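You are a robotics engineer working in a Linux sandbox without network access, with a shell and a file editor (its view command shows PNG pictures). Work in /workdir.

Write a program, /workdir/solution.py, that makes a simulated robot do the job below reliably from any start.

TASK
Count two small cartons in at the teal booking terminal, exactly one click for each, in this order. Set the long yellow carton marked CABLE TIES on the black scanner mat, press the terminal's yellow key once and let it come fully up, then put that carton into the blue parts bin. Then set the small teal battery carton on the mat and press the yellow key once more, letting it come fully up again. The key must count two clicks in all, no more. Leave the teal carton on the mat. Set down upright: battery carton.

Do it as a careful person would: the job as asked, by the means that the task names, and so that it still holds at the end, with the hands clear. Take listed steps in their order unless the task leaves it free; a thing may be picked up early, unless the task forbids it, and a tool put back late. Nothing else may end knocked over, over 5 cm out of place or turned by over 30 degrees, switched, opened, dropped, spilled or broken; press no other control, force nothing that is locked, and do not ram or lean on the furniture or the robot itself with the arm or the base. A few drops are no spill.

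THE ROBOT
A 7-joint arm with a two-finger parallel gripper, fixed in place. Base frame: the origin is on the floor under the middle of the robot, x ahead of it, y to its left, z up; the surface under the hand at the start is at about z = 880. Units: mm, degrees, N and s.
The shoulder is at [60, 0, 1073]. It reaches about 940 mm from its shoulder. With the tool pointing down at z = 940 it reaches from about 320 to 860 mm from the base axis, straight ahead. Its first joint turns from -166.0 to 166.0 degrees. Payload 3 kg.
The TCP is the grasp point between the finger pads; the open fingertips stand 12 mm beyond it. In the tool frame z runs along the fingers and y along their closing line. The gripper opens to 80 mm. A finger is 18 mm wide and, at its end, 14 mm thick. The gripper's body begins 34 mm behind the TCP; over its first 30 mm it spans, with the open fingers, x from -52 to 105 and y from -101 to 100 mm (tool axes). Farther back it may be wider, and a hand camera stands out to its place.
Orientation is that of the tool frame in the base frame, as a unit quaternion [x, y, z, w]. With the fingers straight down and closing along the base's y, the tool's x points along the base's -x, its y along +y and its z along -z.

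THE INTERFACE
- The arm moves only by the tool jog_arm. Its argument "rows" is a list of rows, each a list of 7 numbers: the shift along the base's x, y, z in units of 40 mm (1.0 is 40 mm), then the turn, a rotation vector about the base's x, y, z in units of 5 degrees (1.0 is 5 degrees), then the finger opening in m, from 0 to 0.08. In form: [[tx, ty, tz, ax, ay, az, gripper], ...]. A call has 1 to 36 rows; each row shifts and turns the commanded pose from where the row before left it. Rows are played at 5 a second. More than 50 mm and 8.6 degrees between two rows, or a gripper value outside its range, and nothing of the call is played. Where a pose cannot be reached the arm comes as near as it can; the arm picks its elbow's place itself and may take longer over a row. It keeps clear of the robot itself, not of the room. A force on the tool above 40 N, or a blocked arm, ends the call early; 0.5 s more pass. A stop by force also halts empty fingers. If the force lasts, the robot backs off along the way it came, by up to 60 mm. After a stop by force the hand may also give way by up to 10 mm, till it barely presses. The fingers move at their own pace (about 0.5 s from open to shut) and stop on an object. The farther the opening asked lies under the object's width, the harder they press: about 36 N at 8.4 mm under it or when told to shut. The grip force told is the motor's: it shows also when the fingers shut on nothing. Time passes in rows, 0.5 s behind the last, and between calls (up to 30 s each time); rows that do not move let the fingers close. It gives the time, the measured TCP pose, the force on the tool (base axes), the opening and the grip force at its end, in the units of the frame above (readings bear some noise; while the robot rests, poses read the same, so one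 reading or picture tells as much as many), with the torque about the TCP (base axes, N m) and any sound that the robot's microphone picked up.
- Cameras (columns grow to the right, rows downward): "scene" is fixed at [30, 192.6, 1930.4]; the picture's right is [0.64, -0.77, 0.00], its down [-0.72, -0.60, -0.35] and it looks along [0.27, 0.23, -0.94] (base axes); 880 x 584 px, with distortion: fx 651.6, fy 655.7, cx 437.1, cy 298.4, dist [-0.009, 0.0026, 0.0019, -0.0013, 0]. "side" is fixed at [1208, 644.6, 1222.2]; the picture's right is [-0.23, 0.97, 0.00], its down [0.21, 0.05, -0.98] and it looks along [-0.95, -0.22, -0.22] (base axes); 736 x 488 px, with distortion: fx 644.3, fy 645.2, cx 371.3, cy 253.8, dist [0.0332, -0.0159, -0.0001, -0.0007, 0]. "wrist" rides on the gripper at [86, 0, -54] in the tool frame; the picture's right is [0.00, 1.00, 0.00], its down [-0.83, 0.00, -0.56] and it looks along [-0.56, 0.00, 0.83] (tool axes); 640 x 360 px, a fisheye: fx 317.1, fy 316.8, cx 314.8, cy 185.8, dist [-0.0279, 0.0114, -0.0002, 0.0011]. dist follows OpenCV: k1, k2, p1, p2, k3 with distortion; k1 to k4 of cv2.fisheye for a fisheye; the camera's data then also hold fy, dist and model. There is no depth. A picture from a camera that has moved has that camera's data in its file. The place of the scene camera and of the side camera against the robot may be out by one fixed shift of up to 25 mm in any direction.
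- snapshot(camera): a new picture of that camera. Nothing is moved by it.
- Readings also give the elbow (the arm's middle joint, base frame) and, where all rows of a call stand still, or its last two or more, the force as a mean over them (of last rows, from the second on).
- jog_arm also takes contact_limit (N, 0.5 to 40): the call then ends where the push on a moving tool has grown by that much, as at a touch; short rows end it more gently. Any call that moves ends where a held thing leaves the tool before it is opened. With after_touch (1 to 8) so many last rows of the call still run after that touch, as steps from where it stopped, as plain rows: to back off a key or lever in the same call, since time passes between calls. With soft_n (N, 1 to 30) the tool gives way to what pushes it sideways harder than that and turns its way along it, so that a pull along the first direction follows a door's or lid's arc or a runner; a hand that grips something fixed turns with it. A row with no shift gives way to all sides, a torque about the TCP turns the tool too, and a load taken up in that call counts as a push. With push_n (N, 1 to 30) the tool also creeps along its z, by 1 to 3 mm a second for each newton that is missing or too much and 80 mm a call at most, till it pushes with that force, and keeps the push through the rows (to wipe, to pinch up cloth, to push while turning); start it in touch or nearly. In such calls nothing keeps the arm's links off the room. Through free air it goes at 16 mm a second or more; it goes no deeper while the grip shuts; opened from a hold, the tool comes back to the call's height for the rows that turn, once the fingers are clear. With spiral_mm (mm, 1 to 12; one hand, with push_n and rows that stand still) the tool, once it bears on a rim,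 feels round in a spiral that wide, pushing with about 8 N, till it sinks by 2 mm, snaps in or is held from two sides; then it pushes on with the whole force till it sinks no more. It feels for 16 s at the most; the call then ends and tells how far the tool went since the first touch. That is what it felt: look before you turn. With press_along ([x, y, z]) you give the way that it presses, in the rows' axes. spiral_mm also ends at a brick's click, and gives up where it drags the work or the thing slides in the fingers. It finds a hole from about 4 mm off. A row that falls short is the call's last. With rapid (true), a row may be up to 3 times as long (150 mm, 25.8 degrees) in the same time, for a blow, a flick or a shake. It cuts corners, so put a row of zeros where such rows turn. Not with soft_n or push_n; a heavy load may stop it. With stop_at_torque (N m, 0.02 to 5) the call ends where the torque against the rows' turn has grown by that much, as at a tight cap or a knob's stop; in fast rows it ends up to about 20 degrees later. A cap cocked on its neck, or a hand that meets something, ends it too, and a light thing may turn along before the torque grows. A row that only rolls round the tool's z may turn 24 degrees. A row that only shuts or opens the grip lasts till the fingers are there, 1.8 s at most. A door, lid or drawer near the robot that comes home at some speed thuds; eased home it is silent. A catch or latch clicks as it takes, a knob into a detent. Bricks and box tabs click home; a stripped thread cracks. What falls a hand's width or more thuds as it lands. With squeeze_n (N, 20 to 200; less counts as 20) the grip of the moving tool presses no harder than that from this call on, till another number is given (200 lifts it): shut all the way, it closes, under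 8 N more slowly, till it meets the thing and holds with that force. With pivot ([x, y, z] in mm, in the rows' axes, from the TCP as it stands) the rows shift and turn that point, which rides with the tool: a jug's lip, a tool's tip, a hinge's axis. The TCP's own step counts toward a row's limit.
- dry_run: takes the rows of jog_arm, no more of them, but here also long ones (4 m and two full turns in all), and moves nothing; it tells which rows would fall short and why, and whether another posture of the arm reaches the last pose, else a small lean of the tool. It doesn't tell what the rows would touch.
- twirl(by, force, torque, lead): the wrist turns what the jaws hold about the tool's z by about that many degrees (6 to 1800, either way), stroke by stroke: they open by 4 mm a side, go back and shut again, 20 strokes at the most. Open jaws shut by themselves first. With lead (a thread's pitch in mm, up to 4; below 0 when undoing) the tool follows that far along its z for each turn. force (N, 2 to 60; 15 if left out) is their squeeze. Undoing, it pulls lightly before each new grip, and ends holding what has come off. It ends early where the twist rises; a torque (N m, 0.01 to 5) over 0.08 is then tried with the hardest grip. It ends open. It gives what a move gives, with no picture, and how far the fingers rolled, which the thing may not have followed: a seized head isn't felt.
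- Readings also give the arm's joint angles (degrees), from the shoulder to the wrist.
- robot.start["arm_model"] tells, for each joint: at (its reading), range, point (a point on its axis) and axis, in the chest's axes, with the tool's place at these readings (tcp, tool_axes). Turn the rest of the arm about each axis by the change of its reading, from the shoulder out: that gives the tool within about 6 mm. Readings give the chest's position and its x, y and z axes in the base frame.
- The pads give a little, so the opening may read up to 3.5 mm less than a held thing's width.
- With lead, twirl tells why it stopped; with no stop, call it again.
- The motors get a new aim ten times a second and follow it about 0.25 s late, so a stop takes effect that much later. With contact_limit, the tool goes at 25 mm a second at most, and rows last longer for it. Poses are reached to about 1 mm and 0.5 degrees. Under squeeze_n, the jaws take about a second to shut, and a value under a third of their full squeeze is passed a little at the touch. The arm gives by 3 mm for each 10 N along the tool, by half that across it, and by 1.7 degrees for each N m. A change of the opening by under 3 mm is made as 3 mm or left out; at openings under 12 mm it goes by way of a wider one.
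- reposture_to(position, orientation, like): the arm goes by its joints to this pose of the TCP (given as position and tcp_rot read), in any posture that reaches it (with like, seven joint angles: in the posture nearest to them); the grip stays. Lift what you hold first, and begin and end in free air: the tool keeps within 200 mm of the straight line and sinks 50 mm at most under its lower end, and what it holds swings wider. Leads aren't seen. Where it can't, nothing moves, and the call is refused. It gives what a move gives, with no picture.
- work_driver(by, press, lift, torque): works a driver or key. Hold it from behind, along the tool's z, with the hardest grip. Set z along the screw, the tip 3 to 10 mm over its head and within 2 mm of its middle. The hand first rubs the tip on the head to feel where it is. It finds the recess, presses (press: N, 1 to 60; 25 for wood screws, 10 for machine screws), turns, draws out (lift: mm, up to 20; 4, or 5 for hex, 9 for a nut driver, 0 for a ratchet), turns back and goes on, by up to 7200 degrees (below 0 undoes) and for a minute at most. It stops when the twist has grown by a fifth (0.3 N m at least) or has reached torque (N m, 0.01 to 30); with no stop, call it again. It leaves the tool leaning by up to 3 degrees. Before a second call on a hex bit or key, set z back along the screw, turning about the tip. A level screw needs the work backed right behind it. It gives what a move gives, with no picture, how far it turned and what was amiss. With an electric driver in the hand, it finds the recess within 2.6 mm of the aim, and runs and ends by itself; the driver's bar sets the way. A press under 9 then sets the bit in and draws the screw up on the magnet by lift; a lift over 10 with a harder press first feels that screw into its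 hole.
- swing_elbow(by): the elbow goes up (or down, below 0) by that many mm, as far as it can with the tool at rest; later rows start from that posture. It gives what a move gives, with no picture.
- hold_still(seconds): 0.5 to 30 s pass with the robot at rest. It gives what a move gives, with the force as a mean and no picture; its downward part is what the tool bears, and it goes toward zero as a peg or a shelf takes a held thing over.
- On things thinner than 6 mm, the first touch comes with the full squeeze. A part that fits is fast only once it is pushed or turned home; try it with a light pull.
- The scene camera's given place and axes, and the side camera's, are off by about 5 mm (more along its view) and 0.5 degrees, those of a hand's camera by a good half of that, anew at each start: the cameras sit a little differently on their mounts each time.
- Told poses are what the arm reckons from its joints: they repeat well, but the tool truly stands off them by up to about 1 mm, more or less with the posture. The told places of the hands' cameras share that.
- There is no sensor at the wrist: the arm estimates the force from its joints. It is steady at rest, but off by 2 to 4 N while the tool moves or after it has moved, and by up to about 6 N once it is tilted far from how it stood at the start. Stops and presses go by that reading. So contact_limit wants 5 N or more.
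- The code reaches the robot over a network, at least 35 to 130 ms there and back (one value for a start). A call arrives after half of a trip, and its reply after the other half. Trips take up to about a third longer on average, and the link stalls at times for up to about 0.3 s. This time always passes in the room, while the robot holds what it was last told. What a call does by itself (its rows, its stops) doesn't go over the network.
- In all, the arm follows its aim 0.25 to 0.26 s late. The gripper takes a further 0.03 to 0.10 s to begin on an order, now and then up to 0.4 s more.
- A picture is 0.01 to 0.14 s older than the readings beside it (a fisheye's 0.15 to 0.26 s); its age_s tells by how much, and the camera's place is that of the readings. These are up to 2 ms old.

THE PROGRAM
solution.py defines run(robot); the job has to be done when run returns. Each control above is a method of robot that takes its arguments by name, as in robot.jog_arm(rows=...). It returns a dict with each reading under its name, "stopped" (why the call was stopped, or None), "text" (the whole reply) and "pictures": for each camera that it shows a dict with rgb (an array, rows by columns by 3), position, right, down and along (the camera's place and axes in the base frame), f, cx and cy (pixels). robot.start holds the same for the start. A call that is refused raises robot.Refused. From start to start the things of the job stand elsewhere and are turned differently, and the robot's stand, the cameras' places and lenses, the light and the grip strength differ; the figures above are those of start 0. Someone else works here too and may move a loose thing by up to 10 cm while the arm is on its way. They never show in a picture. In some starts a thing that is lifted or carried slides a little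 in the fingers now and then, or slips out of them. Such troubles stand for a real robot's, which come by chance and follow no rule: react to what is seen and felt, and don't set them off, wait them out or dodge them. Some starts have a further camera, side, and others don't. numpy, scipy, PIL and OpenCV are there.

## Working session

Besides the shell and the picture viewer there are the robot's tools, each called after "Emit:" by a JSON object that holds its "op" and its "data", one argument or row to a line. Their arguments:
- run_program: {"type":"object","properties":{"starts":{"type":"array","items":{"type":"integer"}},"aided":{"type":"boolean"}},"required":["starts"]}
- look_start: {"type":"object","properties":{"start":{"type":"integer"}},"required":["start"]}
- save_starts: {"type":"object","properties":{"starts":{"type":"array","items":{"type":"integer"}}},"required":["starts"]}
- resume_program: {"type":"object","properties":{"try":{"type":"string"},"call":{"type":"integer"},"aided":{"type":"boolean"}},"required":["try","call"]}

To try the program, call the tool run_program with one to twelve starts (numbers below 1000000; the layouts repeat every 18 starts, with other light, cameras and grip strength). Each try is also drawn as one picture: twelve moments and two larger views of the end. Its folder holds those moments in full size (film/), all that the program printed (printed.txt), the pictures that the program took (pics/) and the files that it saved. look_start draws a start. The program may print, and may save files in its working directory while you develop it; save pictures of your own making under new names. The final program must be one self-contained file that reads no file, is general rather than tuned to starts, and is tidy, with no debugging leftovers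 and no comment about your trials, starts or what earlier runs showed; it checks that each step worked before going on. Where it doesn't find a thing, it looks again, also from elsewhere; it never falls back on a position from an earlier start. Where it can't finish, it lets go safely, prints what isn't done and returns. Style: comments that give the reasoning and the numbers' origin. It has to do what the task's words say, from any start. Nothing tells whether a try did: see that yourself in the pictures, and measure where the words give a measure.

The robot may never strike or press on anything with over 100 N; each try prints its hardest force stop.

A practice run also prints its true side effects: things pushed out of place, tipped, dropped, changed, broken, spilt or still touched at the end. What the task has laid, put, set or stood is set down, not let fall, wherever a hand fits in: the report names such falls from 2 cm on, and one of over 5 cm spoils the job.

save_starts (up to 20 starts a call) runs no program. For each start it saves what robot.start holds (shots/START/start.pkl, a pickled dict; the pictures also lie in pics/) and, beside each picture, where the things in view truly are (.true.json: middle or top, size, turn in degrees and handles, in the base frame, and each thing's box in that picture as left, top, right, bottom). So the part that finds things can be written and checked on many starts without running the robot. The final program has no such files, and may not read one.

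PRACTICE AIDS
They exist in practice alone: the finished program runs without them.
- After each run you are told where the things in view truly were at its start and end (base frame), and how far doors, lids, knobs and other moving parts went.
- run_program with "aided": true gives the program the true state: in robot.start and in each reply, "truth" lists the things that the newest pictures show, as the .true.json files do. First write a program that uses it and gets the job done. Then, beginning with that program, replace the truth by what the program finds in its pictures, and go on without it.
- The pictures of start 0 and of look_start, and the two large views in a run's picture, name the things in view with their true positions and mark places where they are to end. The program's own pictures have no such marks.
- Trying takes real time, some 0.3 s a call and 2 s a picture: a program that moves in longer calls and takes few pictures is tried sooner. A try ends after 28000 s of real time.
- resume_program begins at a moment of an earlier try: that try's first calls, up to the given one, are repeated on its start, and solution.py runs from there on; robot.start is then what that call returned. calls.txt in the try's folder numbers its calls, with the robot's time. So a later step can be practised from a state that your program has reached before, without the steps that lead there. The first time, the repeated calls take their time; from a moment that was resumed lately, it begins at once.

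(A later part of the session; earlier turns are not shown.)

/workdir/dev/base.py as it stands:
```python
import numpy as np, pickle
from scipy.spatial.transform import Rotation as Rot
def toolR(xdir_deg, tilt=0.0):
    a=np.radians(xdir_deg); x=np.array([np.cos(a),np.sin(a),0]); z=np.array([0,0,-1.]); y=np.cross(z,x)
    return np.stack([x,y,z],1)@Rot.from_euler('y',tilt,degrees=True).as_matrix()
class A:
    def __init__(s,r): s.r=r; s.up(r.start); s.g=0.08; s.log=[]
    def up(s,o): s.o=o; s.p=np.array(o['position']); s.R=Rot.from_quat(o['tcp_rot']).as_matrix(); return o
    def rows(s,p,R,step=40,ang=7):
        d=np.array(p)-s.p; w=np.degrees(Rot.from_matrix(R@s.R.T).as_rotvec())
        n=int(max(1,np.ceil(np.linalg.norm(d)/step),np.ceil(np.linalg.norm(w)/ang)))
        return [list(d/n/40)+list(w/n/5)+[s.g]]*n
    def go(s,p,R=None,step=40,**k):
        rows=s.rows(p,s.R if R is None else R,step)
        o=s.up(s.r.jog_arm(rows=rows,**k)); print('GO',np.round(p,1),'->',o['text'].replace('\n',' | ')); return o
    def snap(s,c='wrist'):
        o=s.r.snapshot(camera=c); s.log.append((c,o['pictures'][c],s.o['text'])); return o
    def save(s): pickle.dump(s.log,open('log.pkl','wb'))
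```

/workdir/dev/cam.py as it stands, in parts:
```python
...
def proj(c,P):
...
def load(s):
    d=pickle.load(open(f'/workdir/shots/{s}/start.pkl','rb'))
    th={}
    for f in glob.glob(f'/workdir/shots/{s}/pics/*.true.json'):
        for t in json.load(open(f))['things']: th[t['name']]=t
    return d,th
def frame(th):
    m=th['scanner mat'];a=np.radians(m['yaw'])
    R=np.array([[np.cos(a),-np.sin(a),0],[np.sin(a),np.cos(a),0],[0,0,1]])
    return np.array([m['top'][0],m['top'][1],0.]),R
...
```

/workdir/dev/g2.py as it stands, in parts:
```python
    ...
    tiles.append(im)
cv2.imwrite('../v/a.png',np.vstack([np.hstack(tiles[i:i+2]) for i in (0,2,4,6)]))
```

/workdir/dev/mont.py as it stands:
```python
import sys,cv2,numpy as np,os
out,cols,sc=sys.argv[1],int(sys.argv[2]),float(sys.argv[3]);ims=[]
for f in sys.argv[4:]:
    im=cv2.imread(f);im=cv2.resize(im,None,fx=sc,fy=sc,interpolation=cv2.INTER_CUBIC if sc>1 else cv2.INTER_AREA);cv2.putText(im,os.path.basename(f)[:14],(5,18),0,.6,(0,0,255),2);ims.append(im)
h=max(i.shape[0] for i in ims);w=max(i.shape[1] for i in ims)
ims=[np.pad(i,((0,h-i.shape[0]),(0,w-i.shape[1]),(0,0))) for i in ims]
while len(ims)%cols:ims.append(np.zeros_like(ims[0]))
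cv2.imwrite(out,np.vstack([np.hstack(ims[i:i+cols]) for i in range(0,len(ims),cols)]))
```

```bash
cd /workdir; D=$(ls -d runs/* | tail -1); echo $D; ls $D/pics | grep png | tr '\n' ' '; cut -c1-230 $D/printed.txt
```

```text
runs/004_start0
000_scene.png 000_side.png 000_wrist.png 003_wrist.png 006_wrist.png 007_side.png 029_scene.png 030_side.png 031_wrist.png 042_wrist.png 043_side.png 048_wrist.png 050_wrist.png 052_wrist.png 055_wrist.png 057_wrist.png 059_wrist.png 061_wrist.png 068_wrist.png GO [ 150  520 1100] -> t: 3.0 | position: [149.8, 519.9, 1101.4] | tcp_rot: [-0.572, 0.815, 0.052, 0.07] | wrist_force: [0.1, 1.2, -1.3] | moment: [-0.26, -0.08, 0.03] | opening: 0.0 | finger_force: 18.7 | joint angles: [73.4, -9.
GO [ 190.   629.9 1016.9] -> t: 4.4 | position: [189.4, 629.2, 1016.2] | tcp_rot: [-0.695, 0.697, 0.126, 0.127] | wrist_force: [1.9, -1.3, -1.0] | moment: [0.06, 0.07, -0.07] | opening: 0.0 | finger_force: 18.1 | joint angles: [70
GO [190.  652.  957.9] -> t: 5.5 | position: [190.1, 652.8, 958.7] | tcp_rot: [-0.695, 0.697, 0.125, 0.127] | wrist_force: [1.4, 0.9, -0.9] | moment: [-0.2, 0.0, -0.03] | opening: 0.0 | finger_force: 18.4 | joint angles: [74.3, 20
0 -15.97 1.7 [-0.0] {'stopped': None, 't': 6.4, 'wrist_force': [1.4, 0.4, -1.7], 'opening': 0.0, 'finger_force': 18.6}
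1 -14.85 2.2 [-0.0] {'stopped': None, 't': 7.2, 'wrist_force': [1.2, 0.4, -2.2], 'opening': 0.0, 'finger_force': 18.0}
2 -13.95 1.8 [-0.0] {'stopped': None, 't': 8.0, 'wrist_force': [1.5, 2.6, -1.0], 'opening': 0.0, 'finger_force': 18.6}
3 -12.69 0.9 [-0.0] {'stopped': None, 't': 8.8, 'wrist_force': [1.5, 1.9, -0.3], 'opening': 0.0, 'finger_force': 18.6}
4 -12.69 1.0 [-0.0] {'stopped': None, 't': 9.6, 'wrist_force': [1.5, 2.0, -0.3], 'opening': 0.0, 'finger_force': 18.0}
5 -11.63 1.6 [-0.0] {'stopped': None, 't': 10.4, 'wrist_force': [3.0, 1.7, -1.1], 'opening': 0.0, 'finger_force': 18.4}
6 -10.89 0.9 [0.2] {'stopped': None, 't': 11.2, 'wrist_force': [3.3, 0.6, -0.7], 'opening': 0.0, 'finger_force': 18.4}
7 -9.98 -0.1 [1.1] {'stopped': None, 't': 11.9, 'wrist_force': [3.0, 0.2, 0.2], 'opening': 0.0, 'finger_force': 18.4}
8 -9.01 -0.0 [2.1] {'stopped': None, 't': 12.7, 'wrist_force': [2.1, 0.5, 0.2], 'opening': 0.0, 'finger_force': 17.9, 'heard': 'click'}
9 -8.6 -2.8 [2.5] {'stopped': None, 't': 13.5, 'wrist_force': [1.5, -0.4, 2.8], 'opening': 0.0, 'finger_force': 17.8}
10 -8.19 -5.6 [3.0] {'stopped': None, 't': 14.3, 'wrist_force': [0.0, -3.8, 4.6], 'opening': 0.0, 'finger_force': 18.2}
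11 -8.19 -7.3 [3.0] {'stopped': None, 't': 15.1, 'wrist_force': [-0.2, -4.7, 6.0], 'opening': 0.0, 'finger_force': 18.3}
12 -8.19 -7.5 [3.0] {'stopped': None, 't': 15.9, 'wrist_force': [-0.2, -4.8, 6.2], 'opening': 0.0, 'finger_force': 18.5}
13 -8.19 -9.3 [3.0] {'stopped': None, 't': 16.7, 'wrist_force': [-0.3, -5.4, 7.9], 'opening': 0.0, 'finger_force': 18.5}
14 -8.19 -12.0 [3.0] {'stopped': None, 't': 17.5, 'wrist_force': [0.3, -8.1, 9.8], 'opening': 0.0, 'finger_force': 18.1}
15 -8.1 -15.1 [3.0] {'stopped': None, 't': 18.3, 'wrist_force': [-1.3, -10.9, 12.0], 'opening': 0.0, 'finger_force': 18.2}
16 -8.1 -16.9 [3.0] {'stopped': None, 't': 19.1, 'wrist_force': [-1.4, -11.7, 13.7], 'opening': 0.0, 'finger_force': 18.2}
17 -8.1 -19.7 [3.0] {'stopped': None, 't': 19.8, 'wrist_force': [-0.7, -14.4, 15.6], 'opening': 0.0, 'finger_force': 18.2}
18 -8.06 -22.7 [3.0] {'stopped': None, 't': 20.6, 'wrist_force': [-2.4, -17.3, 17.8], 'opening': 0.0, 'finger_force': 18.2}
0 -8.06 -17.8 [3.0] {'stopped': None, 't': 21.7, 'wrist_force': [-0.5, -13.3, 14.0], 'opening': 0.0, 'finger_force': 18.4}
1 -8.1 -14.9 [3.0] {'stopped': None, 't': 22.5, 'wrist_force': [-1.1, -10.8, 11.9], 'opening': 0.0, 'finger_force': 18.6}
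2 -8.19 -13.3 [3.0] {'stopped': None, 't': 23.3, 'wrist_force': [-1.0, -10.3, 10.4], 'opening': 0.0, 'finger_force': 17.9}
3 -8.19 -9.2 [3.0] {'stopped': None, 't': 24.1, 'wrist_force': [0.6, -7.5, 7.0], 'opening': 0.0, 'finger_force': 18.4}
4 -8.19 -5.9 [3.0] {'stopped': None, 't': 24.9, 'wrist_force': [0.0, -4.2, 4.7], 'opening': 0.0, 'finger_force': 18.6}
5 -8.28 -4.1 [3.0] {'stopped': None, 't': 25.6, 'wrist_force': [0.2, -3.5, 3.1], 'opening': 0.0, 'finger_force': 18.5}
6 -9.48 -0.9 [1.7] {'stopped': None, 't': 26.4, 'wrist_force': [1.9, -1.0, 0.6], 'opening': 0.0, 'finger_force': 18.3}
7 -10.32 -0.4 [0.7] {'stopped': None, 't': 27.2, 'wrist_force': [0.3, -1.1, 0.0], 'opening': 0.0, 'finger_force': 18.4}
GO [ 190.   629.9 1016.9] -> t: 28.2 | position: [190.0, 630.3, 1015.6] | tcp_rot: [0.698, -0.694, -0.127, -0.126] | wrist_force: [0.4, -0.3, -1.0] | moment: [-0.04, -0.09, 0.02] | opening: 0.0 | finger_force: 18.0 | joint angles:
GO [190.  651.  960.7] -> t: 29.4 | position: [190.1, 651.1, 962.4] | tcp_rot: [-0.695, 0.697, 0.121, 0.128] | wrist_force: [1.4, -0.2, -0.1] | moment: [-0.08, 0.05, -0.04] | opening: 0.0 | finger_force: 18.6 | joint angles: [73.2
{'stopped': None, 't': 34.9, 'wrist_force': [3.0, 1.8, -2.4], 'opening': 0.0, 'finger_force': 18.7, 'a touch in row 20; it went on from row 26': '', 'heard': 'click'}
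GO [ 190.   629.9 1016.9] -> t: 36.0 | position: [189.6, 630.3, 1017.2] | tcp_rot: [0.697, -0.695, -0.126, -0.125] | wrist_force: [0.5, 0.5, -0.6] | moment: [-0.08, -0.04, -0.04] | opening: 0.0 | finger_force: 18.4 | joint angles:
GO [ 135  452 1020] -> t: 38.2 | position: [135.1, 451.6, 1020.0] | tcp_rot: [-0.399, 0.917, 0.0, 0.002] | wrist_force: [1.1, -0.4, 1.1] | moment: [0.0, 0.23, -0.12] | opening: 80.0 | finger_force: 0.1 | joint angles: [72.2, -11.9
{'name': 'cable tie box', 'centre': [135.0, 452.0, 900.0], 'size': [110.0, 50.0, 40.0], 'yaw': 47.0, 'tilt': 0, 'foot_top_z': [880.0, 920.0]}
GO [135. 452. 960.] -> t: 39.3 | position: [135.6, 452.2, 959.2] | tcp_rot: [-0.398, 0.917, 0.0, -0.001] | wrist_force: [1.2, -0.1, -0.1] | moment: [-0.18, 0.03, -0.02] | opening: 80.0 | finger_force: 0.2 | joint angles: [71.4, -5
{'name': 'cable tie box', 'centre': [135.0, 452.0, 900.0], 'size': [110.0, 50.0, 40.0], 'yaw': 47.0, 'tilt': 0, 'foot_top_z': [880.0, 920.0]}
GO [135. 452. 960.] -> t: 40.1 | position: [135.0, 451.7, 960.7] | tcp_rot: [-0.399, 0.917, 0.0, 0.0] | wrist_force: [0.8, -1.2, 1.1] | moment: [-0.07, 0.04, -0.04] | opening: 80.0 | finger_force: 0.1 | joint angles: [71.5, -5.9, 
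GO [135. 452. 906.] -> t: 41.2 | position: [135.0, 452.2, 905.4] | tcp_rot: [-0.399, 0.917, 0.0, 0.0] | wrist_force: [0.7, -0.2, -0.7] | moment: [-0.08, 0.12, -0.17] | opening: 80.0 | finger_force: 0.0 | joint angles: [70.8, 1.3, 
{'stopped': None, 't': 43.3, 'wrist_force': [0.0, 0.0, -0.5], 'mean force': [0.08, -0.2, -0.43], 'opening': 49.5, 'finger_force': 17.9}
GO [134.8 452.6 957.8] -> t: 44.5 | position: [134.5, 452.3, 958.1] | tcp_rot: [-0.399, 0.917, 0.0, 0.001] | wrist_force: [1.3, -0.7, -1.5] | moment: [0.08, 0.04, -0.22] | opening: 39.4 | finger_force: 0.0 | joint angles: [70.4, -
{'stopped': None, 't': 46.2, 'wrist_force': [1.3, -1.0, -1.1], 'mean force': [1.28, -1.06, -1.12], 'opening': 0.0, 'finger_force': 28.3}
{'stopped': 'stopped in row 1: the force on the tool passed its limit at 113 N (the readings are from after the stop); the commanded pose is now the measured one', 't': 47.2, 'wrist_force': [0.9, 1.2, 0.3], 'opening': 0.0, 'finger
{'stopped': "stopped in row 3: the force on the tool changed by as much as was asked; the commanded pose now lies on the row's line, as far along as the tool got", 't': 48.3, 'wrist_force': [0.8, 0.6, 2.3], 'opening': 0.0, 'finger
{'stopped': None, 't': 49.5, 'wrist_force': [0.7, 1.7, 0.6], 'mean force': [0.78, 1.57, 0.64], 'opening': 62.0, 'finger_force': 0.0, 'stops so far': '1, the hardest at 113 N'}
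GO [ 134.4  452.7 1021.8] -> t: 50.7 | position: [134.3, 452.0, 1021.7] | tcp_rot: [-0.399, 0.917, 0.0, 0.001] | wrist_force: [1.9, 1.5, 0.0] | moment: [-0.22, 0.1, -0.15] | opening: 62.0 | finger_force: 0.1 | joint angles: [69.4,
```

```bash
cd /workdir; P=runs/004_start0/pics; python3 dev/mont.py v/a.png 3 0.9 $P/{003_wrist,031_wrist,030_side,042_wrist,050_wrist,052_wrist,057_wrist,059_wrist,061_wrist}.png
```

```text
(no output)
```

View /workdir/v/a.png

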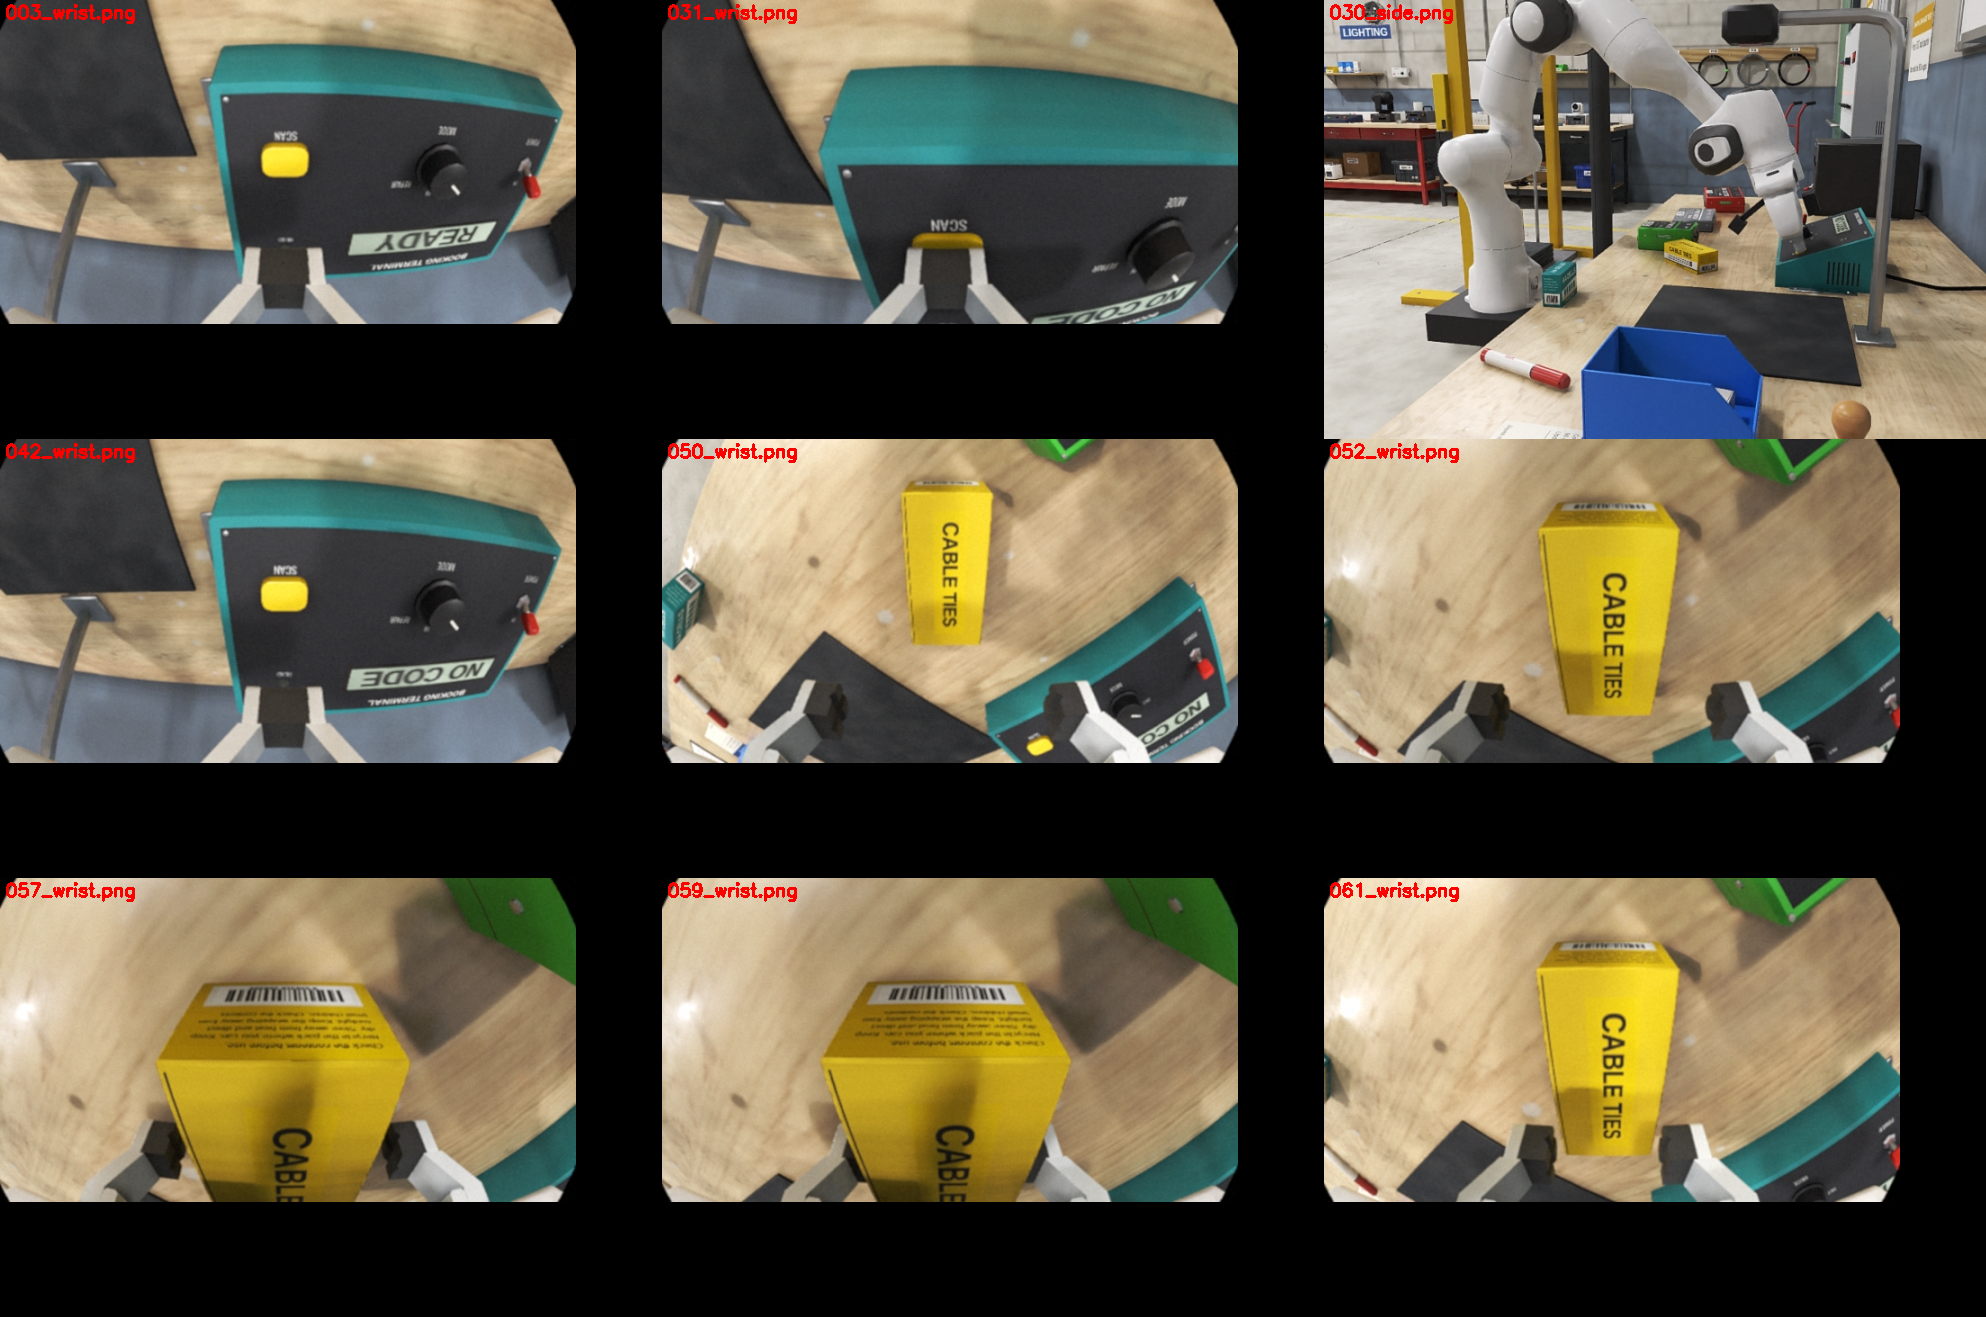

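```bash
cd /workdir; cat dev/base.py > solution.py; cat >> solution.py <<'E'
def run(robot):
    a=A(robot)
    c=robot.start['pictures']['side']; d=np.array(c['along']); d[2]=0; d/=np.linalg.norm(d)
    h=np.degrees(np.arctan2(d[1],d[0]))
    p=c['position']+d*420; p[2]=1085
    a.go([380,330,1150],toolR(220))
    a.go(p,toolR(h)); a.snap('side')
    a.g=.05
    a.go(p,toolR(h-90)); a.snap('side')
    a.go(p,toolR(h-180)); a.snap('side')
    a.g=0
    a.go(p,toolR(h-90)); a.snap('side')
    a.go(p+d*150-[0,0,80],toolR(h-90)); a.snap('side')
    a.save()
E
```

```text
(no output)
```

Emit:
{"op": "run_program", "data": {
  "starts": [9],
  "aided": true
}}

```text
start 9: the program ran to its end; ended at 16 s after 11 calls; force stops 0; side effects: none; picture: runs/005_start9/film.png
truly, at the start (base frame, mm): cable tie box middle [431.0, 195.0, 900.0], turned 56.0 degrees; scanner mat top [741.0, 147.0, 884.0], turned -45.0 degrees; booking terminal scan key middle [636.0, 368.0, 938.0], slid to -0.0 (shut 0.0, open 3.0); parts bin middle [912.0, -78.0, 920.0], turned 135.0 degrees; battery box middle [655.0, -38.0, 907.0], turned -111.0 degrees; tagged direct box middle [303.0, 303.0, 905.0], turned -45.0 degrees; booking terminal mode dial middle [567.0, 440.0, 947.0], turned to 0.0 degrees (shut 0.0, open 100.0); booking terminal power switch middle [507.0, 507.0, 955.0], turned to 50.0 degrees (shut 0.0, open 50.0); tagged network switch middle [154.0, 479.0, 895.0], turned -40.0 degrees
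truly, at the end (base frame, mm): cable tie box middle [431.0, 195.0, 900.0], turned 56.0 degrees; scanner mat top [741.0, 147.0, 884.0], turned -45.0 degrees; booking terminal scan key middle [636.0, 368.0, 938.0], slid to -0.0 (shut 0.0, open 3.0); parts bin middle [912.0, -78.0, 920.0], turned 135.0 degrees; battery box middle [655.0, -38.0, 907.0], turned -111.0 degrees; tagged direct box middle [303.0, 303.0, 905.0], turned -45.0 degrees; booking terminal mode dial middle [567.0, 440.0, 947.0], turned to 0.0 degrees (shut 0.0, open 100.0); booking terminal power switch middle [507.0, 507.0, 955.0], turned to 50.0 degrees (shut 0.0, open 50.0); tagged network switch middle [154.0, 479.0, 895.0], turned -40.0 degrees
truly, parts that move: booking terminal scan key slides from 0 (shut) to 3 (open) mm: -0 at the start, -0 to -0 on the way, -0 at the end; booking terminal mode dial turns from 0 (shut) to 100 (open) degrees: 0 at the start, 0 to 0 on the way, 0 at the end; booking terminal power switch turns from 0 (shut) to 50 (open) degrees: 50 at the start, 50 to 50 on the way, 50 at the end
llow a turn about the tool's z of: [120.0, -220.0] | chest position: [-0.1, 0.1, 1073.0] | chest axes: [[1.0, 0.0, 0.0], [0.0, 1.0, 0.0001], [0.0, -0.0001, 1.0]]
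GO [ 324.7  406.6 1085. ] -> t: 4.8 | position: [324.8, 406.4, 1084.7] | tcp_rot: [0.861, -0.509, -0.002, -0.001] | wrist_force: [0.8, -1.1, 0.8] | moment: [-0.04, 0.08, -0.05] | opening: 80.0 | finger_force: 0.1 | joint angles: [56.2, -11.3, 0.6, 129.3, 0.4, 61.9, -62.2] | elbow: [70.1, 15.9, 1399.1] | joints allow a turn about the tool's z of: [180.0, -150.0] | chest position: [-0.1, 0.2, 1073.0] | chest axes: [[1.0, 0.0, 0.0], [0.0, 1.0, 0.0], [0.0, 0.0, 1.0]]
GO [ 324.7  406.6 1085. ] -> t: 8.0 | position: [324.3, 406.3, 1084.6] | tcp_rot: [-0.248, 0.969, -0.001, 0.002] | wrist_force: [-0.6, 1.2, 0.2] | moment: [-0.22, 0.08, -0.03] | opening: 50.0 | finger_force: 0.0 | joint angles: [51.4, -11.4, 5.4, 129.3, 1.0, 61.9, 27.5] | elbow: [64.9, 18.9, 1399.0] | joints allow a turn about the tool's z of: [90.0, -240.0] | chest position: [-0.3, 0.3, 1073.0] | chest axes: [[1.0, 0.0, 0.0002], [0.0, 1.0, -0.0001], [-0.0002, 0.0001, 1.0]]
GO [ 324.7  406.6 1085. ] -> t: 11.2 | position: [324.3, 406.3, 1084.4] | tcp_rot: [0.508, 0.862, 0.0, 0.001] | wrist_force: [-1.0, -0.3, 0.3] | moment: [-0.08, 0.08, 0.08] | opening: 50.0 | finger_force: 0.0 | joint angles: [41.9, -11.7, 14.4, 129.3, 3.2, 62.1, 115.5] | elbow: [57.0, 25.0, 1399.2] | joints allow a turn about the tool's z of: [0.0, -330.0] | chest position: [-0.1, 0.2, 1073.0] | chest axes: [[1.0, 0.0, 0.0], [0.0, 1.0, 0.0], [0.0, 0.0, 1.0]]
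GO [ 324.7  406.6 1085. ] -> t: 14.5 | position: [324.7, 406.0, 1084.5] | tcp_rot: [-0.25, 0.968, 0.0, -0.002] | wrist_force: [-1.1, -1.1, 0.3] | moment: [0.16, -0.11, 0.05] | opening: 0.0 | finger_force: 34.1 | joint angles: [48.1, -11.3, 8.3, 129.2, 2.1, 62.2, 26.3] | elbow: [63.0, 21.1, 1399.1] | joints allow a turn about the tool's z of: [90.0, -240.0] | chest position: [-0.1, 0.2, 1073.0] | chest axes: [[1.0, 0.0, 0.0], [0.0, 1.0, 0.0], [0.0, 0.0, 1.0]]
GO [ 397.2  275.3 1005. ] -> t: 16.1 | position: [397.3, 275.6, 1004.8] | tcp_rot: [-0.25, 0.968, 0.0, -0.002] | wrist_force: [0.4, 0.5, 0.5] | moment: [-0.05, 0.16, -0.04] | opening: 0.0 | finger_force: 34.1 | joint angles: [43.1, -14.1, -3.8, 144.7, -1.2, 49.5, 11.3] | elbow: [65.9, -2.1, 1399.9] | joints allow a turn about the tool's z of: [110.0, -260.0] | chest position: [-0.1, 0.2, 1073.0] | chest axes: [[1.0, 0.0, 0.0], [0.0, 1.0, 0.0], [0.0, 0.0, 1.0]]
```

Emit:
{"op": "save_starts", "data": {
  "starts": [18,19,20,21,22,23,24,25,26,27,28,29,30,31,32,33,34,35,36,37]
}}

```text
shots/18: start.pkl, pics/000_scene.true.json, pics/000_wrist.true.json, pics/000_side.true.json
shots/19: start.pkl, pics/000_scene.true.json, pics/000_wrist.true.json, pics/000_side.true.json
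shots/20: start.pkl, pics/000_scene.true.json, pics/000_wrist.true.json, pics/000_side.true.json
shots/21: start.pkl, pics/000_scene.true.json, pics/000_wrist.true.json, pics/000_side.true.json
shots/22: start.pkl, pics/000_scene.true.json, pics/000_wrist.true.json, pics/000_side.true.json
shots/23: start.pkl, pics/000_scene.true.json, pics/000_wrist.true.json, pics/000_side.true.json
shots/24: start.pkl, pics/000_scene.true.json, pics/000_wrist.true.json, pics/000_side.true.json
shots/25: start.pkl, pics/000_scene.true.json, pics/000_wrist.true.json, pics/000_side.true.json
shots/26: start.pkl, pics/000_scene.true.json, pics/000_wrist.true.json, pics/000_side.true.json
shots/27: start.pkl, pics/000_scene.true.json, pics/000_wrist.true.json, pics/000_side.true.json
shots/28: start.pkl, pics/000_scene.true.json, pics/000_wrist.true.json, pics/000_side.true.json
shots/29: start.pkl, pics/000_scene.true.json, pics/000_wrist.true.json, pics/000_side.true.json
shots/30: start.pkl, pics/000_scene.true.json, pics/000_wrist.true.json, pics/000_side.true.json
shots/31: start.pkl, pics/000_scene.true.json, pics/000_wrist.true.json, pics/000_side.true.json
shots/32: start.pkl, pics/000_scene.true.json, pics/000_wrist.true.json, pics/000_side.true.json
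shots/33: start.pkl, pics/000_scene.true.json, pics/000_wrist.true.json, pics/000_side.true.json
shots/34: start.pkl, pics/000_scene.true.json, pics/000_wrist.true.json, pics/000_side.true.json
shots/35: start.pkl, pics/000_scene.true.json, pics/000_wrist.true.json, pics/000_side.true.json
shots/36: start.pkl, pics/000_scene.true.json, pics/000_wrist.true.json, pics/000_side.true.json
shots/37: start.pkl, pics/000_scene.true.json, pics/000_wrist.true.json, pics/000_side.true.json
```

Emit:
{"op": "save_starts", "data": {
  "starts": [38,39,40,41,42,43,44,45,46,47,48,49,50,51,52,53,54,55,56,57]
}}

```text
shots/38: start.pkl, pics/000_scene.true.json, pics/000_wrist.true.json, pics/000_side.true.json
shots/39: start.pkl, pics/000_scene.true.json, pics/000_wrist.true.json, pics/000_side.true.json
shots/40: start.pkl, pics/000_scene.true.json, pics/000_wrist.true.json, pics/000_side.true.json
shots/41: start.pkl, pics/000_scene.true.json, pics/000_wrist.true.json, pics/000_side.true.json
shots/42: start.pkl, pics/000_scene.true.json, pics/000_wrist.true.json, pics/000_side.true.json
shots/43: start.pkl, pics/000_scene.true.json, pics/000_wrist.true.json, pics/000_side.true.json
shots/44: start.pkl, pics/000_scene.true.json, pics/000_wrist.true.json, pics/000_side.true.json
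shots/45: start.pkl, pics/000_scene.true.json, pics/000_wrist.true.json, pics/000_side.true.json
shots/46: start.pkl, pics/000_scene.true.json, pics/000_wrist.true.json, pics/000_side.true.json
shots/47: start.pkl, pics/000_scene.true.json, pics/000_wrist.true.json, pics/000_side.true.json
shots/48: start.pkl, pics/000_scene.true.json, pics/000_wrist.true.json, pics/000_side.true.json
shots/49: start.pkl, pics/000_scene.true.json, pics/000_wrist.true.json, pics/000_side.true.json
shots/50: start.pkl, pics/000_scene.true.json, pics/000_wrist.true.json, pics/000_side.true.json
shots/51: start.pkl, pics/000_scene.true.json, pics/000_wrist.true.json, pics/000_side.true.json
shots/52: start.pkl, pics/000_scene.true.json, pics/000_wrist.true.json, pics/000_side.true.json
shots/53: start.pkl, pics/000_scene.true.json, pics/000_wrist.true.json, pics/000_side.true.json
shots/54: start.pkl, pics/000_scene.true.json, pics/000_wrist.true.json, pics/000_side.true.json
shots/55: start.pkl, pics/000_scene.true.json, pics/000_wrist.true.json, pics/000_side.true.json
shots/56: start.pkl, pics/000_scene.true.json, pics/000_wrist.true.json, pics/000_side.true.json
shots/57: start.pkl, pics/000_scene.true.json, pics/000_wrist.true.json, pics/000_side.true.json
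```

Emit:
{"op": "save_starts", "data": {
  "starts": [58,59,60,61,62,63,64,65,66,67,68,69,70,71,72,73,74,75,76,77]
}}

```text
shots/58: start.pkl, pics/000_scene.true.json, pics/000_wrist.true.json, pics/000_side.true.json
shots/59: start.pkl, pics/000_scene.true.json, pics/000_wrist.true.json, pics/000_side.true.json
shots/60: start.pkl, pics/000_scene.true.json, pics/000_wrist.true.json, pics/000_side.true.json
shots/61: start.pkl, pics/000_scene.true.json, pics/000_wrist.true.json, pics/000_side.true.json
shots/62: start.pkl, pics/000_scene.true.json, pics/000_wrist.true.json, pics/000_side.true.json
shots/63: start.pkl, pics/000_scene.true.json, pics/000_wrist.true.json, pics/000_side.true.json
shots/64: start.pkl, pics/000_scene.true.json, pics/000_wrist.true.json, pics/000_side.true.json
shots/65: start.pkl, pics/000_scene.true.json, pics/000_wrist.true.json, pics/000_side.true.json
shots/66: start.pkl, pics/000_scene.true.json, pics/000_wrist.true.json, pics/000_side.true.json
shots/67: start.pkl, pics/000_scene.true.json, pics/000_wrist.true.json, pics/000_side.true.json
shots/68: start.pkl, pics/000_scene.true.json, pics/000_wrist.true.json, pics/000_side.true.json
shots/69: start.pkl, pics/000_scene.true.json, pics/000_wrist.true.json, pics/000_side.true.json
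shots/70: start.pkl, pics/000_scene.true.json, pics/000_wrist.true.json, pics/000_side.true.json
shots/71: start.pkl, pics/000_scene.true.json, pics/000_wrist.true.json, pics/000_side.true.json
shots/72: start.pkl, pics/000_scene.true.json, pics/000_wrist.true.json, pics/000_side.true.json
shots/73: start.pkl, pics/000_scene.true.json, pics/000_wrist.true.json, pics/000_side.true.json
shots/74: start.pkl, pics/000_scene.true.json, pics/000_wrist.true.json, pics/000_side.true.json
shots/75: start.pkl, pics/000_scene.true.json, pics/000_wrist.true.json, pics/000_side.true.json
shots/76: start.pkl, pics/000_scene.true.json, pics/000_wrist.true.json, pics/000_side.true.json
shots/77: start.pkl, pics/000_scene.true.json, pics/000_wrist.true.json, pics/000_side.true.json
```

```bash
cd /workdir/dev; cat > g3.py <<'E'
from cam import *
import re
L=pickle.load(open('../runs/005_start9/log.pkl','rb'))
def pose(t):
    p=np.array(eval(re.search(r'position: (\[.*?\])',t).group(1)));q=eval(re.search(r'tcp_rot: (\[.*?\])',t).group(1));return p,Rot.from_quat(q).as_matrix()
tiles=[]
for i,plane in ((0,'y'),(1,'x'),(2,'y'),(3,'x')):
    _,c,t=L[i];p,R=pose(t);c=dict(c);c['position']=c['position']+np.array([0,0,-13.])
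    k=3;a=np.arange(-140,140,1/k);z=np.arange(-170,30,1/k);A,Z=np.meshgrid(a,z)
    P=np.stack([A*(plane=='x'),A*(plane=='y'),Z],-1).reshape(-1,3)@R.T+p
    uv=proj(c,P).reshape(*A.shape,2).astype(np.float32)
    im=cv2.remap(cv2.cvtColor(c['rgb'],cv2.COLOR_RGB2BGR),uv[...,0],uv[...,1],cv2.INTER_CUBIC)
    ov=im.copy()
    for v in range(-140,140,20):
        x=int((v+140)*k);cv2.line(ov,(x,0),(x,600),(0,0,255),1);cv2.putText(im,str(v),(x+2,12),0,.4,(0,255,255),1)
    for v in range(-160,30,20):
        y=int((v+170)*k);cv2.line(ov,(0,y),(840,y),(0,0,255),1);cv2.putText(im,str(v),(2,y-2),0,.4,(0,255,255),1)
    tiles.append(cv2.addWeighted(im,.75,ov,.25,0))
cv2.imwrite('../v/a.png',np.vstack([np.hstack(tiles[:2]),np.hstack(tiles[2:])]))
E
python3 g3.py
```

```text
(no output)
```

View /workdir/v/a.png

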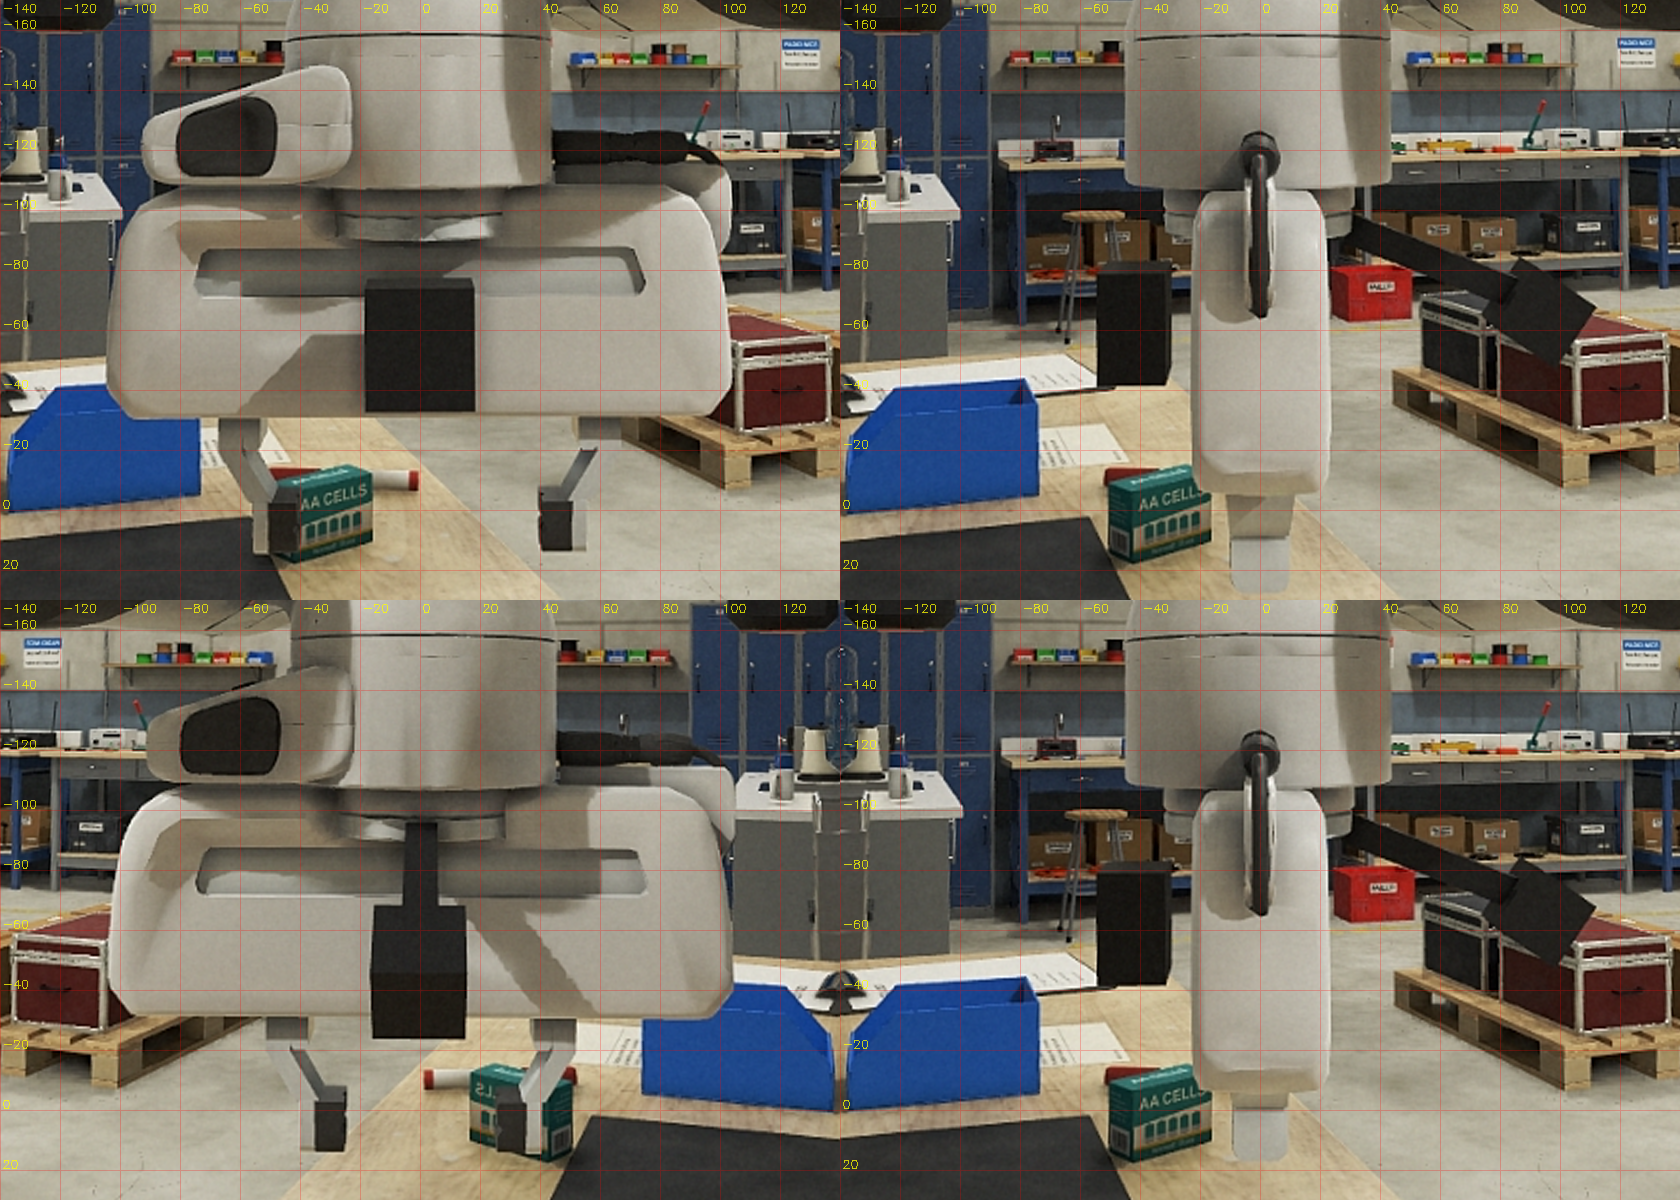

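```bash
cd /workdir/dev; cat > col.py <<'E'
from cam import *
import collections
S=collections.defaultdict(list)
for s in range(78):
    d,th=load(s);o,R=frame(th)
    for cn in('scene','wrist'):
        c=d['pictures'][cn];im=cv2.GaussianBlur(c['rgb'],(0,0),.8)
        hsv=cv2.cvtColor(im.astype(np.float32)/255,cv2.COLOR_RGB2HSV);H,W=im.shape[:2]
        for t in json.load(open(f'/workdir/shots/{s}/pics/000_{cn}.true.json'))['things']:
            if 'box' not in t: continue
            l,tp,r,b=t['box']
            if l<0 or tp<0 or r>=W or b>=H: continue
            px=hsv[tp:b+1,l:r+1].reshape(-1,3)
            rng={'cable tie box':(35,70,.6),'booking terminal scan key':(35,70,.35),'battery box':(140,205,.25),'parts bin':(205,250,.4),'tagged direct box':(80,150,.4)}.get(t['name'])
            if not rng: continue
            m=(px[:,0]>rng[0])&(px[:,0]<rng[1])&(px[:,1]>rng[2])&(px[:,2]>.12)
            if m.mean()>.15: S[t['name'],cn].append(np.percentile(px[m],[10,50,90],axis=0))
        for name,P,f in(('wood',[(u,v,880) for u in range(-400,400,10) for v in range(-320,-160,10)],lambda p:(p[:,0]>15)&(p[:,0]<60)&(p[:,1]>.12)&(p[:,1]<.65)),('mat',[(u,v,884) for u in range(-110,110,10) for v in range(-110,110,10)],lambda p:p[:,2]<.45)):
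            uv=np.round(proj(c,np.array(P)@R.T+o)).astype(int);k=(uv[:,0]>0)&(uv[:,0]<W)&(uv[:,1]>0)&(uv[:,1]<H)
            px=hsv[uv[k,1],uv[k,0]];px=px[f(px)]
            if len(px)>100:S[name,cn].append(np.percentile(px,[3,50,97],axis=0))
np.set_printoptions(precision=2,suppress=True)
for k,v in sorted(S.items()):
    v=np.array(v);print(k,len(v))
    for j,n in enumerate('HSV'): print('   ',n,'lo',v[:,0,j].min().round(2),'med',np.percentile(v[:,1,j],[0,50,100]),'hi',v[:,2,j].max().round(2))
print([s for s in range(78) if 'side' not in load(s)[0]['pictures']])
for s in (0,18,36,54,72):
    d,th=load(s);print(d['position'],d['pictures']['scene']['position'],th['battery box']['centre'],th['cable tie box']['centre'])
E
python3 col.py
```

```text
('battery box', 'scene') 78
    H lo 155.12 med [166.57 178.96 188.33] hi 189.23
    S lo 0.3 med [0.49 0.54 0.62] hi 0.69
    V lo 0.19 med [0.29 0.49 0.64] hi 0.78
('battery box', 'wrist') 62
    H lo 150.97 med [165.28 177.25 187.74] hi 189.4
    S lo 0.29 med [0.42 0.54 0.64] hi 0.71
    V lo 0.2 med [0.25 0.44 0.68] hi 0.87
('booking terminal scan key', 'scene') 78
    H lo 38.53 med [43.42 50.03 56.83] hi 60.0
    S lo 0.41 med [0.45 0.65 0.76] hi 0.85
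    V lo 0.23 med [0.54 0.82 0.99] hi 1.0
('booking terminal scan key', 'wrist') 52
    H lo 41.72 med [45.62 51.01 59.54] hi 60.0
    S lo 0.45 med [0.6  0.73 0.8 ] hi 0.92
    V lo 0.16 med [0.51 0.72 0.98] hi 1.0
('cable tie box', 'scene') 78
    H lo 40.87 med [43.76 49.34 54.9 ] hi 55.95
    S lo 0.65 med [0.73 0.81 0.87] hi 0.91
    V lo 0.34 med [0.52 0.81 0.94] hi 1.0
('cable tie box', 'wrist') 43
    H lo 41.02 med [43.5  50.77 56.65] hi 60.0
    S lo 0.65 med [0.71 0.82 0.89] hi 0.95
    V lo 0.31 med [0.49 0.76 1.  ] hi 1.0
('mat', 'scene') 78
    H lo 0.0 med [  0. 150. 270.] hi 340.0
    S lo 0.0 med [0.02 0.05 0.23] hi 0.25
    V lo 0.08 med [0.13 0.2  0.26] hi 0.32
('mat', 'wrist') 78
    H lo 0.0 med [  0. 180. 240.] hi 340.0
    S lo 0.0 med [0.02 0.05 0.16] hi 0.28
    V lo 0.1 med [0.13 0.19 0.28] hi 0.36
('parts bin', 'scene') 77
    H lo 213.17 med [216.67 219.64 222.86] hi 225.82
    S lo 0.43 med [0.68 0.77 0.84] hi 0.91
    V lo 0.15 med [0.31 0.44 0.63] hi 0.88
('parts bin', 'wrist') 55
    H lo 211.7 med [214.29 217.63 221.32] hi 224.52
    S lo 0.44 med [0.64 0.72 0.8 ] hi 0.88
    V lo 0.22 med [0.26 0.42 0.65] hi 0.91
('tagged direct box', 'scene') 38
    H lo 90.59 med [100.   109.8  117.98] hi 128.57
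    S lo 0.42 med [0.51 0.57 0.69] hi 0.74
    V lo 0.2 med [0.33 0.43 0.59] hi 0.73
('tagged direct box', 'wrist') 17
    H lo 89.19 med [105.79 113.67 118.32] hi 126.0
    S lo 0.43 med [0.51 0.57 0.62] hi 0.7
    V lo 0.18 med [0.31 0.47 0.65] hi 0.76
('wood', 'scene') 78
    H lo 25.71 med [32.67 39.   51.22] hi 58.12
    S lo 0.13 med [0.18 0.3  0.42] hi 0.52
    V lo 0.2 med [0.56 0.75 0.89] hi 0.99
('wood', 'wrist') 78
    H lo 25.25 med [29.59 39.51 46.83] hi 57.31
    S lo 0.13 med [0.17 0.3  0.41] hi 0.48
    V lo 0.12 med [0.53 0.74 0.98] hi 1.0
[]
[-79.0, 472.6, 1218.2] [  30.   192.6 1930.4] [372.0, 278.0, 907.0] [135.0, 452.0, 900.0]
[117.2, 522.7, 1195.2] [ 278.1  297.6 1966.9] [372.0, 278.0, 907.0] [135.0, 452.0, 900.0]
[213.4, 517.6, 1203.3] [ 432.6  309.9 1971.3] [372.0, 278.0, 907.0] [135.0, 452.0, 900.0]
[328.3, 244.6, 1227.2] [ 632.9  434.  1937.9] [372.0, 278.0, 907.0] [135.0, 452.0, 900.0]
[377.6, 323.5, 1193.3] [ 123.4  636.1 1906. ] [372.0, 278.0, 907.0] [135.0, 452.0, 900.0]
```

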